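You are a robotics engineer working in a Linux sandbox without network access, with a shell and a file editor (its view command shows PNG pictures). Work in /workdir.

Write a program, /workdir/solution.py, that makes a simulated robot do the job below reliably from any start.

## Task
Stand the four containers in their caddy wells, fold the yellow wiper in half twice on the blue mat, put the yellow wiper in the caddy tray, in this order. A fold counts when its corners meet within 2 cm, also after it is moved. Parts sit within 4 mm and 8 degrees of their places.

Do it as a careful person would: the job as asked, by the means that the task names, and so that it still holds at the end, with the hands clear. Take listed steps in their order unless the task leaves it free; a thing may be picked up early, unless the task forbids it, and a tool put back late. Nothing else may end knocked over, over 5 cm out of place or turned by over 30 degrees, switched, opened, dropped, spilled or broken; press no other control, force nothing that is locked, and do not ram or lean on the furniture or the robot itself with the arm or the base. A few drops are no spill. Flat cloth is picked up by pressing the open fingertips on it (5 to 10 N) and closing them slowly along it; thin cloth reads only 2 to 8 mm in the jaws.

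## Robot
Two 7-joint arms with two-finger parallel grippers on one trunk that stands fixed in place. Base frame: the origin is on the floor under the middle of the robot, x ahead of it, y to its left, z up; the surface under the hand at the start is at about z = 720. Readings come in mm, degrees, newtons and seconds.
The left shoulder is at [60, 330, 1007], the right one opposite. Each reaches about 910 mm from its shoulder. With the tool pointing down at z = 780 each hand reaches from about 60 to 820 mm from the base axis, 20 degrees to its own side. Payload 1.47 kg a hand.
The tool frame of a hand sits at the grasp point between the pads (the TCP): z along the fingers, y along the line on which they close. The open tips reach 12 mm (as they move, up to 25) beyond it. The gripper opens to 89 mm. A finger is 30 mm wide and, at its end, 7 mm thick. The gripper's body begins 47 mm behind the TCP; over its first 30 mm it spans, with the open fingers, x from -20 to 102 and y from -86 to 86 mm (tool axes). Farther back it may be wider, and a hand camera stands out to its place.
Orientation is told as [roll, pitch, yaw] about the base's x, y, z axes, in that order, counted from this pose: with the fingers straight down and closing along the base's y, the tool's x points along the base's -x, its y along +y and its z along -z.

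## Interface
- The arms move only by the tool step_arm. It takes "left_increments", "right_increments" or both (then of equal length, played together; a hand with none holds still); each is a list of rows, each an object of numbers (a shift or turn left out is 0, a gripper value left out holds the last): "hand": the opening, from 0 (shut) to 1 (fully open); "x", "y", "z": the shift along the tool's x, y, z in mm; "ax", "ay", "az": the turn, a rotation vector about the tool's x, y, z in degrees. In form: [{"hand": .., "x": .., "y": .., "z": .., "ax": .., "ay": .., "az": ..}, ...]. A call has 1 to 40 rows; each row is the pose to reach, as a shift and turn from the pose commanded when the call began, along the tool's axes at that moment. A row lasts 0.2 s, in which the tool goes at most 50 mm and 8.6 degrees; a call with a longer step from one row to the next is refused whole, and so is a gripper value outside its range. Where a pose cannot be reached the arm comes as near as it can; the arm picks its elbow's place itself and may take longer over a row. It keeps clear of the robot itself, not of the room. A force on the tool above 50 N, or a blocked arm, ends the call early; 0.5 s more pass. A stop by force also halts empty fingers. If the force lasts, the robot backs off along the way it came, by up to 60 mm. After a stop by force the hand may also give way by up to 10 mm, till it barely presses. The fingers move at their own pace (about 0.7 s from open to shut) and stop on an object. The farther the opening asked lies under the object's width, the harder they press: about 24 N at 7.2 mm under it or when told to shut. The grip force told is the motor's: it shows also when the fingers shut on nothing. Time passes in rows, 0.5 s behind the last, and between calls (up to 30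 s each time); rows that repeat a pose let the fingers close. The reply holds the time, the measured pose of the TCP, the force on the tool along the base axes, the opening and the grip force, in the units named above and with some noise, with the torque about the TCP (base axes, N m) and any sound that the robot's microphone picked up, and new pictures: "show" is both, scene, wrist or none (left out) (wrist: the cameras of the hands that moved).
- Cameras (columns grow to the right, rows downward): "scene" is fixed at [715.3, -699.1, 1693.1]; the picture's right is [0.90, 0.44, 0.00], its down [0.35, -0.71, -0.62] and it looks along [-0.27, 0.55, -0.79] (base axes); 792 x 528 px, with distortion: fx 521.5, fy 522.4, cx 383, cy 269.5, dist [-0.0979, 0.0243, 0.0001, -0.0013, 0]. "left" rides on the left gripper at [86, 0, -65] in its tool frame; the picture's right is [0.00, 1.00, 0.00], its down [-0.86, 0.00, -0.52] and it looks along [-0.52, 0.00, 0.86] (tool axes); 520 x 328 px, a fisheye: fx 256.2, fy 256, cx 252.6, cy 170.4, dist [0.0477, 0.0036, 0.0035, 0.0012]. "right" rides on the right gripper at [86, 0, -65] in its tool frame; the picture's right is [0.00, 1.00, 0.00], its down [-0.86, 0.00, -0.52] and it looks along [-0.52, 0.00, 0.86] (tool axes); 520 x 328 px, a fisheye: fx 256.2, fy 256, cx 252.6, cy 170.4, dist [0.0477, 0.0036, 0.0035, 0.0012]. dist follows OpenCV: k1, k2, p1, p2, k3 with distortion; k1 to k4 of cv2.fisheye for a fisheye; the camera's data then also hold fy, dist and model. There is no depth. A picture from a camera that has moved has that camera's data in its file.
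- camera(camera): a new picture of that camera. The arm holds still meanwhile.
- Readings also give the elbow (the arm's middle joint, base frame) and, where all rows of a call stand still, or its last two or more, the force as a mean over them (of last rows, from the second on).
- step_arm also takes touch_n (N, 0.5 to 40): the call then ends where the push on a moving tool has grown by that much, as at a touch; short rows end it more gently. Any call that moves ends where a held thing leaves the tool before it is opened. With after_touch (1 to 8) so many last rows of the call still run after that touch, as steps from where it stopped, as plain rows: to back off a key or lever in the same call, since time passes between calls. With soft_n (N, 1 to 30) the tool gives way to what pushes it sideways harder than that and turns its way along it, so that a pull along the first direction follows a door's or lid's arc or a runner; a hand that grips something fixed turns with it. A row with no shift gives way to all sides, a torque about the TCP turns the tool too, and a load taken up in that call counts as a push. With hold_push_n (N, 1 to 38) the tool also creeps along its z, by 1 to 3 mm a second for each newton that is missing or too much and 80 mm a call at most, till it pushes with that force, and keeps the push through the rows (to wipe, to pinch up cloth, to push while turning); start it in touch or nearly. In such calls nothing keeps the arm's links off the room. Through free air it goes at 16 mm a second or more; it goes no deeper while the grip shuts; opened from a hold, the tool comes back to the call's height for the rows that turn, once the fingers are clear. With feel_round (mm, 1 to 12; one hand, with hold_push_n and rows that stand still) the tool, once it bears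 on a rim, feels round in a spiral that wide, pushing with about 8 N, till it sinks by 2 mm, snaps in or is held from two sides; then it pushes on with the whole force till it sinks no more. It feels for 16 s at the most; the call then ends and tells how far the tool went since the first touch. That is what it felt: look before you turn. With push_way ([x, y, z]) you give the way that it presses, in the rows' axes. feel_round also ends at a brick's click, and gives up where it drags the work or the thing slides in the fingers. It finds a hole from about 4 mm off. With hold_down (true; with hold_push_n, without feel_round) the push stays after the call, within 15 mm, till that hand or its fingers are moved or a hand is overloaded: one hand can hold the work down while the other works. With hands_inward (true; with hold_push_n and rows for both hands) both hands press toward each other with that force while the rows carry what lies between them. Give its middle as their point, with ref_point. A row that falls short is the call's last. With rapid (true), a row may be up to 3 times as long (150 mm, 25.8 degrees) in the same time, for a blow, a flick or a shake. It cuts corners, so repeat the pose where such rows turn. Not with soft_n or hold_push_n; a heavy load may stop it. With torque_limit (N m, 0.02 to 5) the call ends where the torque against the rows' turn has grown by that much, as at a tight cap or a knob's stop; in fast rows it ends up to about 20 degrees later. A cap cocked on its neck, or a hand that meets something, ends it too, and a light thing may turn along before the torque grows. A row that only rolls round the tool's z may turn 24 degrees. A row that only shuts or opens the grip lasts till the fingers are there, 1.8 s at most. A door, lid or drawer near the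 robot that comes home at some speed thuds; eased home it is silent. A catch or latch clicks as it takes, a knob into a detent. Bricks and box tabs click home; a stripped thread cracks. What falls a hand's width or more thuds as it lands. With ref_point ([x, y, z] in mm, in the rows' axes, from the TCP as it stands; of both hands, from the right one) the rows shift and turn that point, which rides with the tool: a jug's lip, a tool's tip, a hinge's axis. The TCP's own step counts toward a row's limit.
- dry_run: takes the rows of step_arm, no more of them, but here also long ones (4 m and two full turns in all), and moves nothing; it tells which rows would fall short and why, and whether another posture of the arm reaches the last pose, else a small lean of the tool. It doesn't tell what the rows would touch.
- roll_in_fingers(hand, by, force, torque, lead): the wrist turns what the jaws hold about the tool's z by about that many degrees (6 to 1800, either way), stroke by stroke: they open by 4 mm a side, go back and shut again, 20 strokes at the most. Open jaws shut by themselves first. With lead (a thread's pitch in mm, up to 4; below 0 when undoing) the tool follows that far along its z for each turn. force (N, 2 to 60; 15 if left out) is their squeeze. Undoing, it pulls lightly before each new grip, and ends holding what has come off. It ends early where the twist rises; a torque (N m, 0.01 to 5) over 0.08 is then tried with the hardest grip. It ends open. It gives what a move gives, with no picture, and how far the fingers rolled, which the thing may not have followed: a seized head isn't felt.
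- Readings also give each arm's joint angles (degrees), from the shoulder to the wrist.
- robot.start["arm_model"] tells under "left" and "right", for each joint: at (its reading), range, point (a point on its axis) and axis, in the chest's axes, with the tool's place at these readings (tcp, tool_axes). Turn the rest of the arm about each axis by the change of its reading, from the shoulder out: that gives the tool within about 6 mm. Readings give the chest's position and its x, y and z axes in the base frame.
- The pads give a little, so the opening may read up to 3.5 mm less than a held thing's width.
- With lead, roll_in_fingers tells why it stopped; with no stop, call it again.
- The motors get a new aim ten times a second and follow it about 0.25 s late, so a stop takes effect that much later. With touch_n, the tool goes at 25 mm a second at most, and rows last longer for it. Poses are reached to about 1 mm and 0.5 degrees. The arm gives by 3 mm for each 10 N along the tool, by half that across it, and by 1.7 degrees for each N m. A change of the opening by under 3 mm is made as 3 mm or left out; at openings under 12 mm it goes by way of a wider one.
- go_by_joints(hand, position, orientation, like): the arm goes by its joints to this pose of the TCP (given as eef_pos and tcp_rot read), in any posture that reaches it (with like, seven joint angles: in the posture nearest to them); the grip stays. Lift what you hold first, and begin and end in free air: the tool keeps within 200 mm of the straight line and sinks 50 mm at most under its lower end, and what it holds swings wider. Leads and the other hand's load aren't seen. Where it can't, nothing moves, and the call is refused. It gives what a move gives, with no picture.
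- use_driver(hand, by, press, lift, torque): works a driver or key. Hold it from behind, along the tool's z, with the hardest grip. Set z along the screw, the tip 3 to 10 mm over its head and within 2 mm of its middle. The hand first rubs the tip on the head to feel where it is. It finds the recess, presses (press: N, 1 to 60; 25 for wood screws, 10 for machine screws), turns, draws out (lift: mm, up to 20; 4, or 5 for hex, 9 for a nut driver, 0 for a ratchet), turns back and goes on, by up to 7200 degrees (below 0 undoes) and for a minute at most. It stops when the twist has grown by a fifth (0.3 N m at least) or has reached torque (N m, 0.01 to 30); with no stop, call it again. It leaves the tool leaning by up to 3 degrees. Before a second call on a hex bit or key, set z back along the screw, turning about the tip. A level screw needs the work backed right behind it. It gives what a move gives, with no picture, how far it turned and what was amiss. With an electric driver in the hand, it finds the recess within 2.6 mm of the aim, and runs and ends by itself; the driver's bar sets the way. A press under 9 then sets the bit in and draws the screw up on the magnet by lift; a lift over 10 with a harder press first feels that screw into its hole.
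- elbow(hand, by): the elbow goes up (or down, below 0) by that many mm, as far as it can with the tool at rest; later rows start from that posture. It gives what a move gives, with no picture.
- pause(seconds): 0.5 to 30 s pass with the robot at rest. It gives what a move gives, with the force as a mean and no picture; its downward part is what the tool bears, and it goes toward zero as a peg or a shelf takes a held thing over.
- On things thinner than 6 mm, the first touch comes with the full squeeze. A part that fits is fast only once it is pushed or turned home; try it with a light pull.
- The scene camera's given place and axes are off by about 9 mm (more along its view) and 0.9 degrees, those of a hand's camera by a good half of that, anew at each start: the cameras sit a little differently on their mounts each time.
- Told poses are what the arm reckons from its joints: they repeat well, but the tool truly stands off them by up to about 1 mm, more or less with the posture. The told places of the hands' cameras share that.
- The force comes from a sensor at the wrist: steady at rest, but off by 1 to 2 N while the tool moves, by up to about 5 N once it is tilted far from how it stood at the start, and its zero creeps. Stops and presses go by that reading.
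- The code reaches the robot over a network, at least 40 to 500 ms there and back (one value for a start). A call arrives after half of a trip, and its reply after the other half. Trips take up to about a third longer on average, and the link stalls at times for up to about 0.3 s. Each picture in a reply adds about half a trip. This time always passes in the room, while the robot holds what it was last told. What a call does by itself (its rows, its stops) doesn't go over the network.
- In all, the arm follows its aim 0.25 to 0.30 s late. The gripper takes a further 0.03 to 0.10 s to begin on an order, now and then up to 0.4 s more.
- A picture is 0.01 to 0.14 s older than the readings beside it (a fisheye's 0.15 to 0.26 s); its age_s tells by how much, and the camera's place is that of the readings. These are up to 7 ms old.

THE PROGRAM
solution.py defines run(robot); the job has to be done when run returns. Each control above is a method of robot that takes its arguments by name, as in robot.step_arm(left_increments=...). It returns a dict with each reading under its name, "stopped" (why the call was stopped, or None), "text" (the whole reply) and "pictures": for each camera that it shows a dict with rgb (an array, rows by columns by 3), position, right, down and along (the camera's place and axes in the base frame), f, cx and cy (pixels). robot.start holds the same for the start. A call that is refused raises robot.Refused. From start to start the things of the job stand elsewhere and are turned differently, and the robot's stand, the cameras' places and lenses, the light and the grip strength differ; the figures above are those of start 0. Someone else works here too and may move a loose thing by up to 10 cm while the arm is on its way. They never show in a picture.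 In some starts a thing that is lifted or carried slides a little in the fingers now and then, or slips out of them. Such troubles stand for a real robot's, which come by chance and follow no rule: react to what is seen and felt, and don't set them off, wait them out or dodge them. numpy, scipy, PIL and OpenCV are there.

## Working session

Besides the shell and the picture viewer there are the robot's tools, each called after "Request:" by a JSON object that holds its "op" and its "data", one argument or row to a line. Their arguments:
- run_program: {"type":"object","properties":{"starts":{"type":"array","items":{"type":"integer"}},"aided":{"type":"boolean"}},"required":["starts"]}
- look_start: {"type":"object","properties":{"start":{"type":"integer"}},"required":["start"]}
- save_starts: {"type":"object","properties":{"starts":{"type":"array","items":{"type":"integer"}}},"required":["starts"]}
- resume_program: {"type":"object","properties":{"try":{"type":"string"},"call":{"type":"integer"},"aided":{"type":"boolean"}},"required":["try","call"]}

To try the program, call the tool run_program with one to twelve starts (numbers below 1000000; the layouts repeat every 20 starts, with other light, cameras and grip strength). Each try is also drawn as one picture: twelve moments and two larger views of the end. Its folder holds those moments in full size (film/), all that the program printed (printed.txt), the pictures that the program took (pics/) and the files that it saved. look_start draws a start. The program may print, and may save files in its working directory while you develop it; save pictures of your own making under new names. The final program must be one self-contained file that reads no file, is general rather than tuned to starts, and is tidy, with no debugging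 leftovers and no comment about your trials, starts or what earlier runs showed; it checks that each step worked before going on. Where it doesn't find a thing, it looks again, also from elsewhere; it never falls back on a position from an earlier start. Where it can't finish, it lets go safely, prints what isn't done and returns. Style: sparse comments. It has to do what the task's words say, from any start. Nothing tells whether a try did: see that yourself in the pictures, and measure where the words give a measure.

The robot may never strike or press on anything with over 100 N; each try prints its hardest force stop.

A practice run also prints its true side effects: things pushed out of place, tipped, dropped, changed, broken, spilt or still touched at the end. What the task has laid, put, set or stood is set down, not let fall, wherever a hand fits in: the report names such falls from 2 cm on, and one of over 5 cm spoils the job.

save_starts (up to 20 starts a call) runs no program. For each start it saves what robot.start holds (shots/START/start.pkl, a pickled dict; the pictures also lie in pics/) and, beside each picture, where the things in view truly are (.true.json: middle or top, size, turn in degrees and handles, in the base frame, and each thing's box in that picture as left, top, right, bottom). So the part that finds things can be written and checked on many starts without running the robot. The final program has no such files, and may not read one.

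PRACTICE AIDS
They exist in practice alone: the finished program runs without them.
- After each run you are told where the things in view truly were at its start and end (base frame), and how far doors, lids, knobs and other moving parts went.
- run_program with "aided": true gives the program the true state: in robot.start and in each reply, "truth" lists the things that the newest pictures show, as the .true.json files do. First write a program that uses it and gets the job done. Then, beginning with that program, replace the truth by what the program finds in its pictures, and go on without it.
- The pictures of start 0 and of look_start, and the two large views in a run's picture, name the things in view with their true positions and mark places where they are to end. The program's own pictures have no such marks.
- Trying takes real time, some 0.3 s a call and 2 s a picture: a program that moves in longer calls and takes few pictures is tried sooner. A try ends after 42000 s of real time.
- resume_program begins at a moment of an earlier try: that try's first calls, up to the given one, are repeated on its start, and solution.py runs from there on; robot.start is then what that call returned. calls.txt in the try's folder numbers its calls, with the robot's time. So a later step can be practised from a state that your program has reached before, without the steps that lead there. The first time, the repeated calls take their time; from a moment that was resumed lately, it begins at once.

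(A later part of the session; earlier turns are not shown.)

```bash
cd /workdir && cat src/p4_cloth.py && cat dev/m2.py && cat dev/dbg.py
```

```text
# ---------------------------------------------------------------- the wiper

PINCH, PINCH_BACK, PINCH_IN = 44.0, 27.0, 14.0
TOUCH_Z = 750.0

# Two hands abreast: their middle, the direction from the right to the left one, their gap and height, and their lean.
Pair = namedtuple("Pair", "x y line gap z lean", defaults=(0.0,))


def pair_poses(pair, outward=False):
    """The hands of a pair; their cameras face each other unless they are too close for that."""
    poses = {}
    for hand in HANDS:
        flipped = (hand == "right") != outward
        spot = np.array(pair[:2]) + SIDE[hand] * pair.gap / 2 * heading(pair.line)
        poses[hand] = Pose(*spot, pair.z, pair.line + 180 * flipped, 0.0, pair.lean if flipped else -pair.lean)
    return poses


class Wiper:
    """Spreads the wiper, folds it by lifting it at each fold line, and draws it into the tray."""

    def __init__(self, bench):
        self.bench, self.arms = bench, bench.arms
        self.spot = bench.heap.mean(0) if len(bench.heap) else np.array([bench.middle, 0.0])
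        bench.heap = np.zeros((0, 2))

    @property
    def near_edge(self):
        return self.bench.middle - MAT_DEPTH / 2

    @property
    def lane(self):
        """The y along which two hands can work clear of the caddy."""
        return max(0.0, self.bench.caddy[1] + 340)

    def look(self, tag="", hands=HANDS, height=400):
        """The wiper's outline, from over its middle."""
        bench = self.bench
        for attempt in range(4):
            options = [(h, view_pose(self.spot, height + 15 * attempt, yaw)) for h in hands for yaw in (180, 150, 210)]
            hand, pose = max(options, key=lambda o: min(reach_margin(*o), 40) - 0.1 * abs(o[1].yaw - 180) - SIDE[o[0]])
            self.make_room([h for h in hands if h != hand])
            outline = Outline(bench.look_from({hand: pose})[hand], self.spot, self.near_edge)
            shift, self.spot = norm(outline.middle - self.spot), outline.middle
            show(tag, outline, self)  #D
            if outline.whole and shift < 60:
                break
        return outline

    def make_room(self, hands):
        self.arms.rise(HANDS if len(hands) == 0 else hands, 860.0) if hands else None
        aside = {h: Pose(400, self.spot[1] + 330 * SIDE[h], 980, self.arms.pose(h).yaw) for h in hands}
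        aside = {h: p._replace(yaw=azimuth(h, p) + 180 + np.clip(wrist_turn(h, p), -110, 110)) for h, p in aside.items()
                 if SIDE[h] * (self.arms.pose(h).y - p.y) < -20}
        if aside:
            self.arms.move(aside, speed=240)

    def held(self, hand):
        return self.arms.width(hand) > 0.9

    def pinch(self, poses, openings):
        """Press the open fingertips on the cloth and shut them along it, wider where that gathered nothing."""
        arms = self.arms
        arms.rise(poses, 880.0)
        arms.go({h: p._replace(z=880.0) for h, p in poses.items()}, opening=openings[0], speed=240)
        for opening in openings:
            arms.go({h: p._replace(z=775.0) for h, p in poses.items()}, opening=opening)
            arms.move({h: p._replace(z=TOUCH_Z + 2) for h, p in poses.items()}, speed=80)
            ramp = [opening] * 4 + list(np.arange(opening - 9, 13, -9)) + [0.0]
            arms.send({h: [{"hand": float(w / JAW_SPAN)} for w in ramp] for h in poses}, hold_push_n=7)
            note("  pinch", opening, {h: (arms.width(h), float(arms.read(h, "gripper_force")), float(arms.pose(h).z)) for h in poses})  #D
            poses = {h: p for h, p in poses.items() if not self.held(h)}
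            if not poses:
                return
        raise Trouble("the fingers gathered no cloth")

    def release(self, hands, opening=40.0):
        self.arms.grip(hands, opening)
        self.arms.rise(hands, 860.0)

    def pair(self):
        left, right = (np.array(self.arms.pose(h)[:3]) for h in HANDS)
        middle, across = (left + right) / 2, (left - right)[:2]
        return Pair(*middle[:2], wrap(bearing(across) - 90) + 90, norm(across), middle[2])

    def sweep(self, pairs, speed=110.0, outward=False):
        """Move both hands through these places, holding the wiper."""
        tracks = {h: [] for h in HANDS}
        for a, b in zip(np.array(pairs), np.array(pairs[1:])):
            steps = int(np.ceil(max(norm((b - a)[[0, 1, 3, 4]]) / (0.2 * speed), norm((b - a)[[2, 5]]) / 5, 1)))
            for share in np.linspace(0, 1, steps + 1)[1:]:
                for hand, pose in pair_poses(Pair(*(a + (b - a) * share)), outward).items():
                    tracks[hand].append(pose)
        stopped = self.arms.play(tracks)
        if stopped or not all(self.held(h) for h in HANDS):
            raise Trouble(f"the wiper slipped out ({stopped})")
        if any(norm(self.arms.read(h, "eef_pos") - tracks[h][-1][:3]) > 10 for h in HANDS):
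            raise Trouble("the hands fell short")

    def stretch(self, pair):
        """Draw the hands apart till the cloth between them is taut."""
        def pull():
            return (self.arms.read("right", "force") - self.arms.read("left", "force"))[:2] @ heading(pair.line) / 2
        slack = pull()
        while pull() - slack < 0.9 and pair.gap < 385:
            wider = pair._replace(gap=pair.gap + (12 if pair.gap < 240 or pair.gap > 290 else 6))
            self.sweep([pair, wider], 50)
            pair = wider
        note("  stretch", pair.gap, pull(), slack)  #D
        return pair._replace(gap=pair.gap - 4)

    def leaned(self, pair):
        """The pair, with the fingers leaned outward as far as the arms need to reach it."""
        for lean in (0, 10, 20, 30):
            if all(reachable(h, p, 15, 175) for h, p in pair_poses(pair._replace(lean=lean)).items()):
                break
        return pair._replace(lean=lean)

    def hang_and_lay(self, way):
        """Let the wiper hang taut from both hands, then draw it flat onto the mat along x, its held tips ahead."""
        arms, start = self.arms, self.pair()
        centre = min(self.bench.middle - 10, self.near_edge + 175)
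        arms.move({h: arms.pose(h)._replace(z=800.0) for h in HANDS}, speed=100)
        hang = Pair(np.clip(start.x, 330, 520), self.lane, 90, min(start.gap - 4, 250), 1055)
        arms.go(pair_poses(start._replace(z=900.0, gap=hang.gap)), speed=140)
        self.sweep([start._replace(z=900.0, gap=hang.gap), hang], 140)
        hang = self.stretch(hang)
        peek("hang")  #D
        top = self.leaned(hang._replace(x=centre - way * 185, z=1030))
        low = hang._replace(x=centre + way * 105, z=775)
        self.sweep([hang, top, low._replace(x=low.x - way * 22), low, low._replace(x=low.x - way * 5, z=TOUCH_Z)])
        peek("laid")  #D
        arms.send({h: [{"hand": 0.0}] * 4 for h in HANDS}, hold_push_n=3)
        rows = {}
        for hand in HANDS:
            here, shares = arms.pose(hand), np.linspace(0, 1, 7)[1:]
            rows[hand] = arms.rows(hand, [here._replace(x=here.x + way * 26 * s) for s in shares])
            for row, share in zip(rows[hand], shares):
                row["hand"] = float(max(0.15, 0.55 * share))
        arms.send(rows, hold_push_n=3)
        arms.rise(HANDS, 860.0)
        self.spot = np.array([centre, self.lane])

    @staticmethod
    def corner_pose(corner, toward):
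        """The pinch at a corner that gathers a pleat along the edge which leads in this direction."""
        k = np.argmax(corner.legs @ toward)
        along = corner.legs[k]
        inward = heading(bearing(along) + (90, -90)[k])
        slant = corner.legs[1 - k] @ along / max(corner.legs[1 - k] @ inward, 0.4)
        spot = corner.tip + PINCH_BACK * inward + (PINCH_IN + PINCH_BACK * np.clip(slant, 0, 1)) * along
        return Pose(*spot, TOUCH_Z, bearing(along) + 180)

    def can_pinch(self, hand, pose):
        bench = self.bench
        return (reachable(hand, pose) and reachable(hand, pose._replace(z=880.0)) and pose.x > self.near_edge + 10
                and bench.clearance([pose], PINCH, bench.obstacles())[0] > 5)

    def edge_pinches(self, outline):
        """The best pinches at both ends of one edge, with the way along x that their tips will point."""
        best = None
        for left, right in itertools.permutations(outline.corners()[:6], 2):
            span = left.tip - right.tip
            k = np.argmax(right.legs @ span)
            aligned = min(right.legs[k] @ unit(span), -left.legs[1 - k] @ unit(span))
            poses = {"left": self.corner_pose(left, -span), "right": self.corner_pose(right, span)}
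            score = min(left.quality, right.quality) - max(abs(norm(span) - CLOTH) - 5, 0) / 100 - 5 * (1 - aligned)
            if (score > 0.2 and norm(span) > 255 and abs(wrap(bearing(span) - 90)) < 100
                    and all(self.can_pinch(h, p) for h, p in poses.items()) and (best is None or score > best[0])):
                best = score, poses, (1, -1)[k]
        note("  edge", best and (round(best[0], 2), best[2]))  #D
        return best and best[1:]

    def draw_out(self, outline):
        """Hang the wiper by one corner and draw it out to the left; the right hand then takes a neighbouring corner."""
        arms = self.arms
        options = [(c.quality, self.corner_pose(c, leg)) for c in outline.corners() for leg in c.legs]
        options = [o for o in options if self.can_pinch("left", o[1])]
        if not options:
            raise Trouble("no corner of the wiper can be taken")
        quality, pose = max(options, key=lambda o: o[0] - abs(wrist_turn("left", o[1])) / 5000)
        note("  single", quality, np.array(pose))  #D
        self.make_room(["right"])
        self.pinch({"left": pose}, (PINCH, 53, 62))
        x, y = min(self.bench.middle - 10, 530), self.lane - 90
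        arms.go({"left": pose._replace(z=900.0)}, speed=140)
        for pose in (Pose(min(x, 470), y, 1130, 90), Pose(x, y + 20, 1090, 90), Pose(x, y + 400, 790, 90)):
            arms.go({"left": pose}, speed=140)
        self.spot = np.array([x, y + 170])
        outline = self.look("kite", ["right"])
        tip = np.array([x, y + 400])
        options = [(c.quality - abs(norm(c.tip - tip) - 255) / 150, c) for c in outline.corners()
                   if 200 < norm(c.tip - tip) < 290]
        options = [o for o in options if self.can_pinch("right", self.corner_pose(o[1], tip - o[1].tip))]
        note("  partners", [(round(q, 2), c.tip.round(), round(norm(c.tip - tip))) for q, c in options])  #D
        if not options:
            self.arms.move({"left": arms.pose("left")._replace(z=TOUCH_Z + 2)})
            self.release(["left"], 49)
            return None
        corner = max(options, key=lambda o: o[0])[1]
        self.pinch({"right": self.corner_pose(corner, tip - corner.tip)}, (PINCH, 53, 62))
        return (1, -1)[np.argmax(corner.legs @ (tip - corner.tip))]

    def let_go(self):
        """Lower whatever is still held and open the hands."""
        arms = self.arms
        holding = [h for h in HANDS if 0.9 < arms.width(h) < 30]
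        free = [h for h in HANDS if h not in holding]
        if free:
            self.release(free)
            self.make_room(free)
        if holding:
            poses = {h: arms.pose(h) for h in holding}
            shift = np.array([min(self.bench.middle, 540), self.lane]) - np.mean([p[:2] for p in poses.values()], 0)
            drop = np.mean([p.z for p in poses.values()]) - TOUCH_Z
            shift = shift * min(1, drop / max(norm(shift), 1))
            arms.move({h: Pose(*(p[:2] + shift), TOUCH_Z + 25, p.yaw) for h, p in poses.items()}, speed=110)
            self.spot = np.mean([arms.pose(h)[:2] for h in holding], 0)
            self.release(holding, 49)

    def spread_once(self, outline):
        pinches = self.edge_pinches(outline)
        if pinches:
            self.pinch(pinches[0], (PINCH, 53, 62))
            self.hang_and_lay(pinches[1])
        else:
            way = self.draw_out(outline)
            if way:
                self.hang_and_lay(way)
def run(robot):
    bench = Bench(robot)
    bench.survey(0)
    Containers(bench).run()
    save_bench(bench)
    robot.pause(seconds=0.5)
    w = Wiper(bench)
    for k in range(3):
        try:
            w.spread_once(w.look("r%d" % k))
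        except Trouble as t:
            note("TROUBLE", str(t)[:120], [np.array(bench.arms.pose(h)) for h in HANDS])
            w.let_go()
    w.look("end")


import pickle, time
np.set_printoptions(precision=1, suppress=True, linewidth=200)
_log = open("log.txt", "w")
_D = dict(n=0, truth={}, t0=time.time())
def note(*a):
    print(*[("%.2f" % x if isinstance(x, (float, np.floating)) else x) for x in a], file=_log, flush=True)
def keep(hand, reply, mount):
    _D["n"] += 1
    for t in reply.get("truth") or []:
        _D["truth"][t["name"]] = t
    pickle.dump((reply["pictures"][hand], mount, reply.get("truth")), open("v%03d_%s.pkl" % (_D["n"], hand), "wb"))
def off(c, spot):
    t = _D["truth"].get(c.name)
    return "v%d" % _D["n"], (np.round(spot - t["centre"][:2], 1).tolist() if t else None)
def corners_true():
    t = _D["truth"].get("yellow wiper")
    return np.array(t["own_corners"]) if t else None
def tell(tag):
    C = corners_true()
    if C is not None:
        note("  T", tag, C.astype(int).tolist(), "sides", norm(C - np.roll(C, -1, 0)).round().astype(int).tolist(), "diag", norm(C[:2] - C[2:]).round().astype(int).tolist(), _D["truth"]["yellow wiper"]["lies_open"], "wall %.0f" % (time.time() - _D["t0"]))
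def peek(tag):
    if _D.get("aided"):
        r = _D["robot"].camera(camera="scene")
        for t in r.get("truth") or []:
            _D["truth"][t["name"]] = t
        tell(tag)
_look = Bench.look
def _look2(self, hand):
    _D["robot"], _D["aided"] = self.robot, "truth" in self.robot.start
    _D["view"] = _look(self, hand)
    return _D["view"]
Bench.look = _look2
def show(tag, o, w):
    v = _D["view"]; c = o.middle; H = 225
    im = np.ascontiguousarray(v.sample(v.rgb, lift(plane_grid(c, H, 1.0), 722))[::-1, ::-1, ::-1]).astype(np.uint8)
    px = lambda p: (int(round(H - (p[1] - c[1]))), int(round(H - (p[0] - c[0]))))
    for k in o.corners():
        cv2.putText(im, "%d" % (k.quality * 100), px(k.tip - 16 * k.legs.sum(0) + [-5, 10]), 0, .5, (255, 255, 255), 1)
    C = corners_true()
    for i, p in enumerate(C if C is not None else []):
        cv2.circle(im, px(p), 2, (0, 0, 255), -1); cv2.putText(im, str(i), px(p + [3, -3, 0]), 0, .5, (0, 0, 255), 1)
    cv2.putText(im, "v%d %s (%d,%d)" % (_D["n"], tag, *c), (3, 16), 0, .55, (0, 255, 0), 2)
    cv2.imwrite("c%03d.png" % _D["n"], im)
    tell("v%d %s" % (_D["n"], tag))
def save_bench(b):
    pickle.dump((b.mounts, b.middle, b.caddy, b.heap), open("bench.pkl", "wb"))
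def load_bench(robot, path):
    b = Bench(robot)
    b.arms.state = robot.pause(seconds=0.5)
    b.mounts, b.middle, b.caddy, b.heap = pickle.load(open(path, "rb"))
    b.seated = set(CONTAINERS)
    _D["robot"], _D["aided"] = robot, "truth" in robot.start
    return b
```

```bash
cd /workdir && cat src/p2_vision.py
```

```text
# ---------------------------------------------------------------- seeing

MAT_COLOUR = np.array([85.0, 125.0, 170.0], np.float32)
UP = np.array([0.0, 0.0, 1.0])

# bands and lid: (height, radius, colour) on the side and on top; well: its place from the tray's middle.
Container = namedtuple("Container", "name radius height grasp bands lid well rim_radius")
VIAL = Container("lens fluid vial", 11.5, 88, 81, ((16, 11.5, "warm"), (42, 11.5, "white"), (79, 11, "orange")),
                 (88, 11, "orange"), (139.5, 20.0), 13.7)
SWABS = Container("swab canister", 16.5, 106, 86, ((25, 15.7, "white"), (48, 15.7, "white"), (98, 16.5, "green")),
                  (106, 16.3, "green"), (139.5, -95.8), 18.0)
DUSTER = Container("duster can", 20.5, 125, 92, ((20, 20.5, "red"), (52, 20.5, "white"), (93, 20.5, "red")),
                   (125, 17.5, "grey"), (139.5, -35.9), 22.9)
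RINSE = Container("rinse bottle", 25.5, 140, 96, ((18, 25.5, "white"), (85, 25.5, "white"), (110, 12.6, "blue")),
                  (117, 12.6, "blue"), (139.5, 81.7), 28.1)
CONTAINERS = (VIAL, SWABS, DUSTER, RINSE)
WELL_TOP, TRAY_TOP, CADDY_FLOOR = 754.0, 741.3, 724.0
TRAY_HALF = np.array([101.4, 115.7])


def plane_grid(centre, half, step):
    """Points of a top view whose rows run along x and whose columns run along y."""
    hx, hy = np.broadcast_to(half, 2)
    xs, ys = np.arange(-hx, hx + 1e-6, step), np.arange(-hy, hy + 1e-6, step)
    return np.stack(np.meshgrid(xs, ys, indexing="ij"), -1) + centre


def turned(points, angle):
    return np.asarray(points) @ np.array([heading(angle), heading(angle + 90)])


def peak_offsets(profiles, offsets):
    """Place and height of each profile's peak, between the samples."""
    best = np.clip(profiles.argmax(1), 1, len(offsets) - 2)
    a, b, c = (profiles[np.arange(len(best)), best + k] for k in (-1, 0, 1))
    shift = np.clip((a - c) / np.minimum(2 * (a - 2 * b + c), -1e-9), -1, 1)
    return offsets[best] + shift * (offsets[1] - offsets[0]), b


def blueness(view):
    r, b = view.rgb[..., 0], view.rgb[..., 2]
    return cv2.GaussianBlur((b - r) / (b + r + 20), (0, 0), 1.0)


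def mat_colour(view):
    blue = blueness(view) > 0.17
    return np.median(view.rgb[blue], axis=0) if blue.sum() > 2000 else MAT_COLOUR


def colour_maps(view):
    """Which pixels have which colour, judged against the mat's own."""
    gain = MAT_COLOUR / mat_colour(view)
    gain = gain.mean() * (gain / gain.mean()) ** 0.7
    hsv = cv2.cvtColor(cv2.GaussianBlur(view.rgb * gain / 255, (0, 0), 0.7).astype(np.float32), cv2.COLOR_RGB2HSV)
    hue, sat, value = wrap(hsv[..., 0] - 150) + 150, hsv[..., 1], hsv[..., 2]
    mat_hue = cv2.cvtColor((mat_colour(view) * gain / 255).astype(np.float32)[None, None], cv2.COLOR_RGB2HSV)[0, 0, 0]
    maps = {"red": (hue < 11) & (sat > 0.45),
            "orange": (hue > 9) & (hue < 37) & (sat > 0.3) & (value > 0.3),
            "warm": (hue < 37) & (sat > 0.15) | (value < 0.25),
            "green": (hue > 95) & (hue < 175) & (sat > 0.27) & (value > 0.15),
            "blue": (hue < 255) & ((hue > 205) & (sat > 0.63) | (hue > mat_hue + 8) & (sat > 0.25)),
            "white": (sat < 0.33) & (value > 0.36),
            "grey": (sat < 0.3) & (value < 0.8),
            "yellow": (hue > 39) & (hue < 75) & (sat > 0.42) & (value > 0.15)}
    return {name: cv2.GaussianBlur(m.astype(np.float32), (0, 0), 1.0) for name, m in maps.items()}


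def mat_edge_pixels(view, middle, turn, search):
    """Pixels on the mat's near and far edge, each with the sign of its side."""
    colour = mat_colour(view)
    chroma = cv2.GaussianBlur((view.rgb[..., 2] - view.rgb[..., 0]) / (colour[2] - colour[0]), (0, 0), 0.8)
    offsets = np.arange(-search, search + 0.1, 0.5)
    pixels, sides = [np.zeros((0, 2))], [np.zeros(0)]
    for side in (-1, 1):
        out = side * heading(turn)
        line = [middle, 0] + out * MAT_DEPTH / 2 + np.arange(-800, 800, 8)[:, None] * heading(turn + 90)
        line = line[view.sees(lift(line, MAT_Z), 14) & (norm(line - view.origin[:2]) < 1.7 * (view.origin[2] - MAT_Z))]
        if not len(line):
            continue
        across = lift(line[:, None] + offsets[:, None] * out, MAT_Z)
        where, _ = peak_offsets(-ndimage.gaussian_filter1d(view.sample(chroma, across), 3, order=1), offsets)
        edge = line + where[:, None] * out
        inner, outer = (view.sample(chroma, lift(edge + d * out, MAT_Z)) for d in (-7, 7))
        good = (inner > 0.55) & (np.abs(outer) < 0.4 * inner) & (np.abs(where) < search - 1)
        pixels.append(view.project(lift(edge[good], MAT_Z)))
        sides.append(np.full(good.sum(), side))
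    return np.concatenate(pixels), np.concatenate(sides)


def find_mat(views):
    """The x of the mat's middle, roughly."""
    grid = plane_grid([550, 0], (450, 600), 3.0)
    steps = 0
    for view in views:
        blue = view.sample(np.where(blueness(view) > 0.15, 2, 1).astype(np.float32), lift(grid, MAT_Z))
        steps = steps + ((blue[4:] - blue[:-4]) * (blue[4:] * blue[:-4] > 0.9)).sum(1)
    span = int(round(MAT_DEPTH / 3))
    score = ndimage.gaussian_filter1d(steps[:-span] - steps[span:], 2)
    return grid[score.argmax() + 2, 0, 0] + MAT_DEPTH / 2


def caddy_rims(caddy):
    """Points on the rims of the wells and the tray, with their normals; caddy is the tray's x, y and turn."""
    ring, along = heading(np.arange(0, 360, 12)).T, np.linspace(-0.85, 0.85, 20)
    points = [lift(c.well + ring * c.rim_radius, WELL_TOP) for c in CONTAINERS]
    normals = [ring] * len(CONTAINERS)
    for out in heading(np.arange(0, 360, 90)).T:
        points.append(lift((out + along[:, None] * out[::-1]) * TRAY_HALF, TRAY_TOP))
        normals.append(np.tile(out, (len(along), 1)))
    points = np.concatenate(points)
    return lift(turned(points[:, :2], caddy[2]) + caddy[:2], points[:, 2]), turned(np.concatenate(normals), caddy[2])


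def rim_pixels(view, caddy, search):
    """Which of the rim points show as a bright line nearby, and at which pixels."""
    points, normals = caddy_rims(caddy)
    offsets = np.arange(-search - 3, search + 3.1, 0.25)
    across = points[:, None] + offsets[:, None] * lift(normals, 0)[:, None]
    profiles = view.sample(np.log(view.rgb[..., 0] + 5), across)
    ridge = -ndimage.gaussian_filter1d(profiles, 5, order=2)
    where, strength = peak_offsets(ridge[:, 10:-10], offsets[10:-10])
    found = points + where[:, None] * lift(normals, 0)
    good = ((strength > 0.001) & (np.abs(where) < search) & view.sees(points, 8)
            & (np.abs(view.sample(blueness(view), found)) < 0.16) & (profiles.min(1) > 3.3))
    return good, view.project(found)


def rim_errors(view, caddy, good, pixels):
    points, normals = caddy_rims(caddy)
    return ((view.on_plane(pixels, points[:, 2]) - points[:, :2]) * normals).sum(1)[good]


def fit_caddy(views, caddy, searches=(4, 2.5)):
    """The caddy's pose near a guess, and the share of its rims that lie where that pose has them."""
    for search in searches:
        seen = [(v, *rim_pixels(v, caddy, search)) for v in views]
        start = np.array(caddy, float)

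        def errors(p):
            return np.concatenate([(p - start) / 10] + [rim_errors(v, p, good, uv) for v, good, uv in seen])

        caddy = least_squares(errors, start, loss="soft_l1", f_scale=0.5).x
    return caddy, np.sum(np.abs(errors(caddy)[3:]) < 1.2) / len(views) / len(seen[0][1])


def find_caddy(view, centre, half):
    """Search for the pattern of the rims around a point; gives the best pose and its share of rims."""
    grid, size = plane_grid(centre, np.add(half, 190), 2.0), 95
    grey = np.log(view.rgb[..., 0] + 5)
    ridges = []
    for z in (WELL_TOP, TRAY_TOP):
        top = view.sample(grey, lift(grid, z))
        ridge = np.clip(top - cv2.medianBlur(top, 5), 0, 0.1)
        ridges.append(cv2.GaussianBlur(ridge * (view.sample(blueness(view), lift(grid, z)) < 0.16), (0, 0), 1.0))
    guesses = []
    for turn in np.arange(-30, 31, 2.5):
        points, _ = caddy_rims(np.array([0, 0, turn]))
        score = 0
        for ridge, z in zip(ridges, (WELL_TOP, TRAY_TOP)):
            pattern = np.zeros((2 * size + 1,) * 2, np.float32)
            cells = np.clip(np.round(points[points[:, 2] == z, :2] / 2).astype(int) + size, 0, 2 * size)
            pattern[cells[:, 0], cells[:, 1]] = 1
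            score = score + cv2.matchTemplate(ridge, pattern, cv2.TM_CCORR)
        i, j = np.unravel_index(score.argmax(), score.shape)
        guesses.append((score.max(), *grid[i + size, j + size], turn))
    return max((fit_caddy([view], np.array(g[1:])) for g in sorted(guesses)[-3:]), key=lambda fit: fit[1])


def calibrate(views, middle, caddy):
    """Fit both camera mounts so that the mat's edges and the caddy's rims agree in all views."""
    guess = np.r_[np.zeros(12), middle, 0.0, caddy]
    spread = np.tile([4.0, 4.0, 5.0, 0.5, 0.5, 0.5], 2)
    mount = {"left": slice(0, 6), "right": slice(6, 12)}
    for search, rim_search in ((22, 0), (9, 0), (5, 4), (5, 2.5)):
        edges = [(v, h, *mat_edge_pixels(v, guess[12], guess[13], search)) for h in HANDS for v in views[h]]
        if rim_search == 4:
            guess[14:] = find_caddy(views["right"][0], guess[14:16], 20)[0]
        rims = [(v, *rim_pixels(v, guess[14:], rim_search)) for v in views["right"] if rim_search]

        def errors(p):
            parts = [p[:12] / spread, (p[14:] - caddy) / 50]
            for view, hand, pixels, sides in edges:
                view.remount(p[mount[hand]])
                points = view.on_plane(pixels, MAT_Z)
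                weight = 250 / norm(lift(points, MAT_Z) - view.origin)
                parts.append(((points - [p[12], 0]) @ heading(p[13]) - sides * MAT_DEPTH / 2) * weight)
            return np.concatenate(parts + [rim_errors(v, p[14:], good, uv) for v, good, uv in rims])

        guess = least_squares(errors, guess, loss="soft_l1", f_scale=0.7).x
        left_over = errors(guess)[15:]
    if len(left_over) < 300 or np.median(np.abs(left_over)) > 1.0:
        raise Trouble("the mat's edges and the caddy's rims are not clear")
    return {h: guess[mount[h]] for h in HANDS}, guess[12], guess[14:]


def facing(view, feet, axis):
    """For containers on these feet: unit vectors across the axis, toward the camera and sideways, and the distance."""
    toward = view.origin - feet
    toward = toward - (toward @ axis)[:, None] * axis
    distance = np.maximum(norm(toward), 1e-3)
    toward = toward / distance[:, None]
    return toward[:, None], np.cross(axis, toward)[:, None], distance[:, None]


def colour_score(view, maps, container, feet, axis=UP):
    """How well the colours at each place are those of the container, from 0 to 1."""
    toward, sideways, distance = facing(view, feet, axis)
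    around = np.radians([-45.0, 0.0, 45.0])[:, None]
    total = weight = 0
    for height, radius, colour in container.bands:
        points = (feet[:, None] + (height + 5 * around) * axis
                  + radius * (np.cos(around) * toward + np.sin(around) * sideways))
        open_to_view = np.clip((distance[:, 0] - radius) / (0.25 * norm(view.origin - points[:, 1])), 0.05, 1)
        share = open_to_view * (1 if colour in ("white", "warm") else 2)
        total, weight = total + share * view.sample(maps[colour], points).mean(1), weight + share
    if axis[2] > 0.5:
        height, radius, colour = container.lid
        around = np.radians([0.0, 90.0, 180.0, 270.0])[:, None]
        points = feet[:, None] + height * axis + 0.7 * radius * (np.cos(around) * toward + np.sin(around) * sideways)
        share = 0.5 if colour == "grey" else 2
        total, weight = total + share * view.sample(maps[colour], points).mean(1), weight + share
    return total / weight


def outline_score(view, container, feet, axis=UP):
    """How sharply the picture changes across the outline that the container would have at each place."""
    toward, sideways, distance = facing(view, feet, axis)
    gap = 1.2 * norm(view.origin - feet.mean(0) - 60 * axis) / view.picture["f"]
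    points, steps = [], []
    radius = container.bands[0][1]
    cosine = np.clip(radius / distance, 0, 1)[..., None]
    for side, height in itertools.product((-1, 1), np.linspace(8, 0.62 * container.height, 12)):
        out = cosine * toward + side * np.sqrt(1 - cosine ** 2) * sideways
        points.append(feet[:, None] + height * axis + radius * out)
        steps.append(out * gap)
    around = np.radians(np.arange(0, 360, 15))[:, None]
    out = np.cos(around) * toward + np.sin(around) * sideways
    points.append(feet[:, None] + container.lid[0] * axis + container.lid[1] * out)
    steps.append(out * gap)
    points, steps = np.concatenate(points, 1), np.concatenate(steps, 1)
    image = cv2.GaussianBlur(np.log(view.rgb + 15), (0, 0), 0.8)
    change = norm(view.sample(image, points + steps) - view.sample(image, points - steps))
    return np.sqrt(change * view.sees(points, 4)).mean(1)


def best_point(grid, score):
    i, j = np.unravel_index(score.argmax(), score.shape)
    return np.array([peak_offsets(score[None, :, j], grid[:, j, 0])[0][0],
                     peak_offsets(score[None, i, :], grid[i, :, 1])[0][0]])


def find_upright(views, container, centre, half, z=MAT_Z):
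    """Where the container stands, and how well its colours fit in the best view."""
    maps = [colour_maps(v) for v in views]
    grid = plane_grid(centre, half, 4.0)
    feet = lift(grid, z).reshape(-1, 3)
    score = sum(colour_score(v, m, container, feet) ** 3 for v, m in zip(views, maps))
    spot = best_point(grid, ndimage.gaussian_filter(score.reshape(grid.shape[:2]), 0.8))
    for half, step in ((8, 1.0), (1.5, 0.5)):
        grid = plane_grid(spot, half, step)
        feet = lift(grid, z).reshape(-1, 3)
        fits = [colour_score(v, m, container, feet) for v, m in zip(views, maps)]
        score = sum(outline_score(v, container, feet) * (fit.max() > 0.5) + 0.15 * fit for v, fit in zip(views, fits))
        spot = best_point(grid, score.reshape(grid.shape[:2]))
    return spot, max(colour_score(v, m, container, lift([spot], z))[0] for v, m in zip(views, maps))


def find_lying(views, container, centre, half, z=MAT_Z):
    """The middle and heading (foot to top) of a container that lies on its side, and how well its colours fit."""
    maps = [colour_maps(v) for v in views]

    def search(grid, angles, outline):
        best = (-1.0,)
        for angle in angles:
            axis = lift(heading(angle), 0)
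            feet = lift(grid, z + container.radius).reshape(-1, 3) - axis * container.height / 2
            fits = [colour_score(v, m, container, feet, axis) for v, m in zip(views, maps)]
            score = sum(fit ** 3 + (2 * outline_score(v, container, feet, axis) if outline else 0)
                        for v, fit in zip(views, fits))
            k = score.argmax()
            best = max(best, (score[k], *grid.reshape(-1, 2)[k], angle, max(fit[k] for fit in fits)))
        return np.array(best[1:3]), best[3], best[4]

    middle, angle, _ = search(plane_grid(centre, half, 8.0), np.arange(0, 360, 12), False)
    middle, angle, _ = search(plane_grid(middle, 12, 2.0), angle + np.arange(-15, 16, 3), True)
    return search(plane_grid(middle, 3, 1.0), angle + np.arange(-2, 2.1), True)


# ---------------------------------------------------------------- seeing the wiper

CLOTH = 296.0
Corner = namedtuple("Corner", "tip legs quality")


class Outline:
    """The wiper's outline on the mat, as points 1 mm apart that run counterclockwise."""

    def __init__(self, view, centre, near_edge, z=MAT_Z + 2):
        grid = plane_grid(centre, (260, 420), 1.0)
        points = lift(grid, z)
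        r, g, b = cv2.split(view.sample(view.rgb, points))
        warm = np.minimum(r, g)
        mask = ((warm - b) / (warm + b + 20) > 0.2) & (g > 0.68 * r) & (grid[..., 0] > near_edge - 25)
        mask = cv2.morphologyEx(mask.astype(np.uint8), cv2.MORPH_OPEN, np.ones((3, 3), np.uint8))
        contours = cv2.findContours(mask, cv2.RETR_EXTERNAL, cv2.CHAIN_APPROX_NONE)[0]
        contour = max(contours, key=cv2.contourArea, default=None)
        if contour is None or cv2.contourArea(contour) < 5000:
            raise Trouble("the wiper is not in view")
        self.origin, self.area = grid[0, 0], cv2.contourArea(contour)
        self.shade = cv2.GaussianBlur(np.log(warm + 10), (0, 0), 1.5)
        self.mask = cv2.drawContours(np.zeros_like(mask), [contour], 0, 1, -1)
        self.middle = grid[self.mask > 0].mean(0)
        line = ndimage.gaussian_filter1d(contour[:, 0, ::-1].astype(float), 1.5, axis=0, mode="wrap") + self.origin
        if cv2.contourArea(line.astype(np.float32), True) < 0:
            line = line[::-1]
        length = np.r_[0, np.cumsum(norm(np.diff(line, axis=0)))]
        self.points = np.stack([np.interp(np.arange(length[-1]), length, c) for c in line.T], -1)
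        self.whole = view.sees(lift(self.points, z), 3).all()

    def at(self, image, points):
        return ndimage.map_coordinates(image, np.moveaxis(points - self.origin, -1, 0), order=1)

    def corners(self):
        """Tips of the outline, rated by how much they look like a bare corner of the cloth."""
        points, count = self.points, len(self.points)
        ahead, behind = np.roll(points, -22, 0) - points, np.roll(points, 22, 0) - points
        opening = (bearing(behind.T) - bearing(ahead.T)) % 360
        found = []
        for i in np.flatnonzero((opening == ndimage.minimum_filter1d(opening, 31, mode="wrap")) & (opening < 135)):
            legs, anchors, bent = [], [], 0
            for way in (1, -1):
                leg = points[(i + way * np.arange(6, 36)) % count]
                _, spread, axes = np.linalg.svd(leg - leg.mean(0), full_matrices=False)
                legs.append(axes[0] * np.sign(axes[0] @ (leg[-1] - leg[0])))
                anchors.append(leg.mean(0))
                bent = max(bent, spread[1] / np.sqrt(len(leg)))
            legs = np.array(legs)
            angle = (bearing(legs[1]) - bearing(legs[0])) % 360
            if not 25 < angle < 150:
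                continue
            tip = anchors[0] + legs[0] * np.linalg.solve((legs * [[1], [-1]]).T, anchors[1] - anchors[0])[0]
            blunt = norm(tip - points[i])
            patch = self.at(self.shade, tip + plane_grid([22, 22], 16, 2.0) @ legs)
            flaws = np.array([(angle - 90) / 22, bent / 1.2, max(blunt - 2.5, 0) / 4, patch.std() / 0.12])
            found.append(Corner(tip if blunt < 8 else points[i], legs, 1 / (1 + flaws @ flaws)))
        return sorted(found, key=lambda corner: -corner.quality)

    def box(self):
        """The middle and turn (within 45 degrees) of the rectangle that the outline's straight parts lie on."""
        points = self.points
        normals = bearing((np.roll(points, -8, 0) - np.roll(points, 8, 0)).T) - 90
        turn = np.degrees(np.angle(np.exp(4j * np.radians(normals)).sum())) / 4
        for width in (6.0, 3.0, 2.0):
            weights = np.exp(-(wrap(normals - turn, 90) / width) ** 2) + 1e-9
            turn += np.average(wrap(normals - turn, 90), weights=weights)
        local = turned(points - self.middle, -turn)
        middle = self.middle + turned((np.percentile(local, 8, 0) + np.percentile(local, 92, 0)) / 2, turn)
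        return middle, turn

    def extent(self, start, direction, offsets):
        """How far the wiper reaches in a direction, along lines at these offsets to its left."""
        steps = np.arange(0, 330, 0.5)
        lines = start + np.asarray(offsets)[:, None, None] * heading(direction + 90) + steps[:, None] * heading(direction)
        inside = self.at(self.mask.astype(np.float32), lines) > 0.5
        return np.where(inside.any(1), steps[-1] - steps[inside[:, ::-1].argmax(1)], 0)
```

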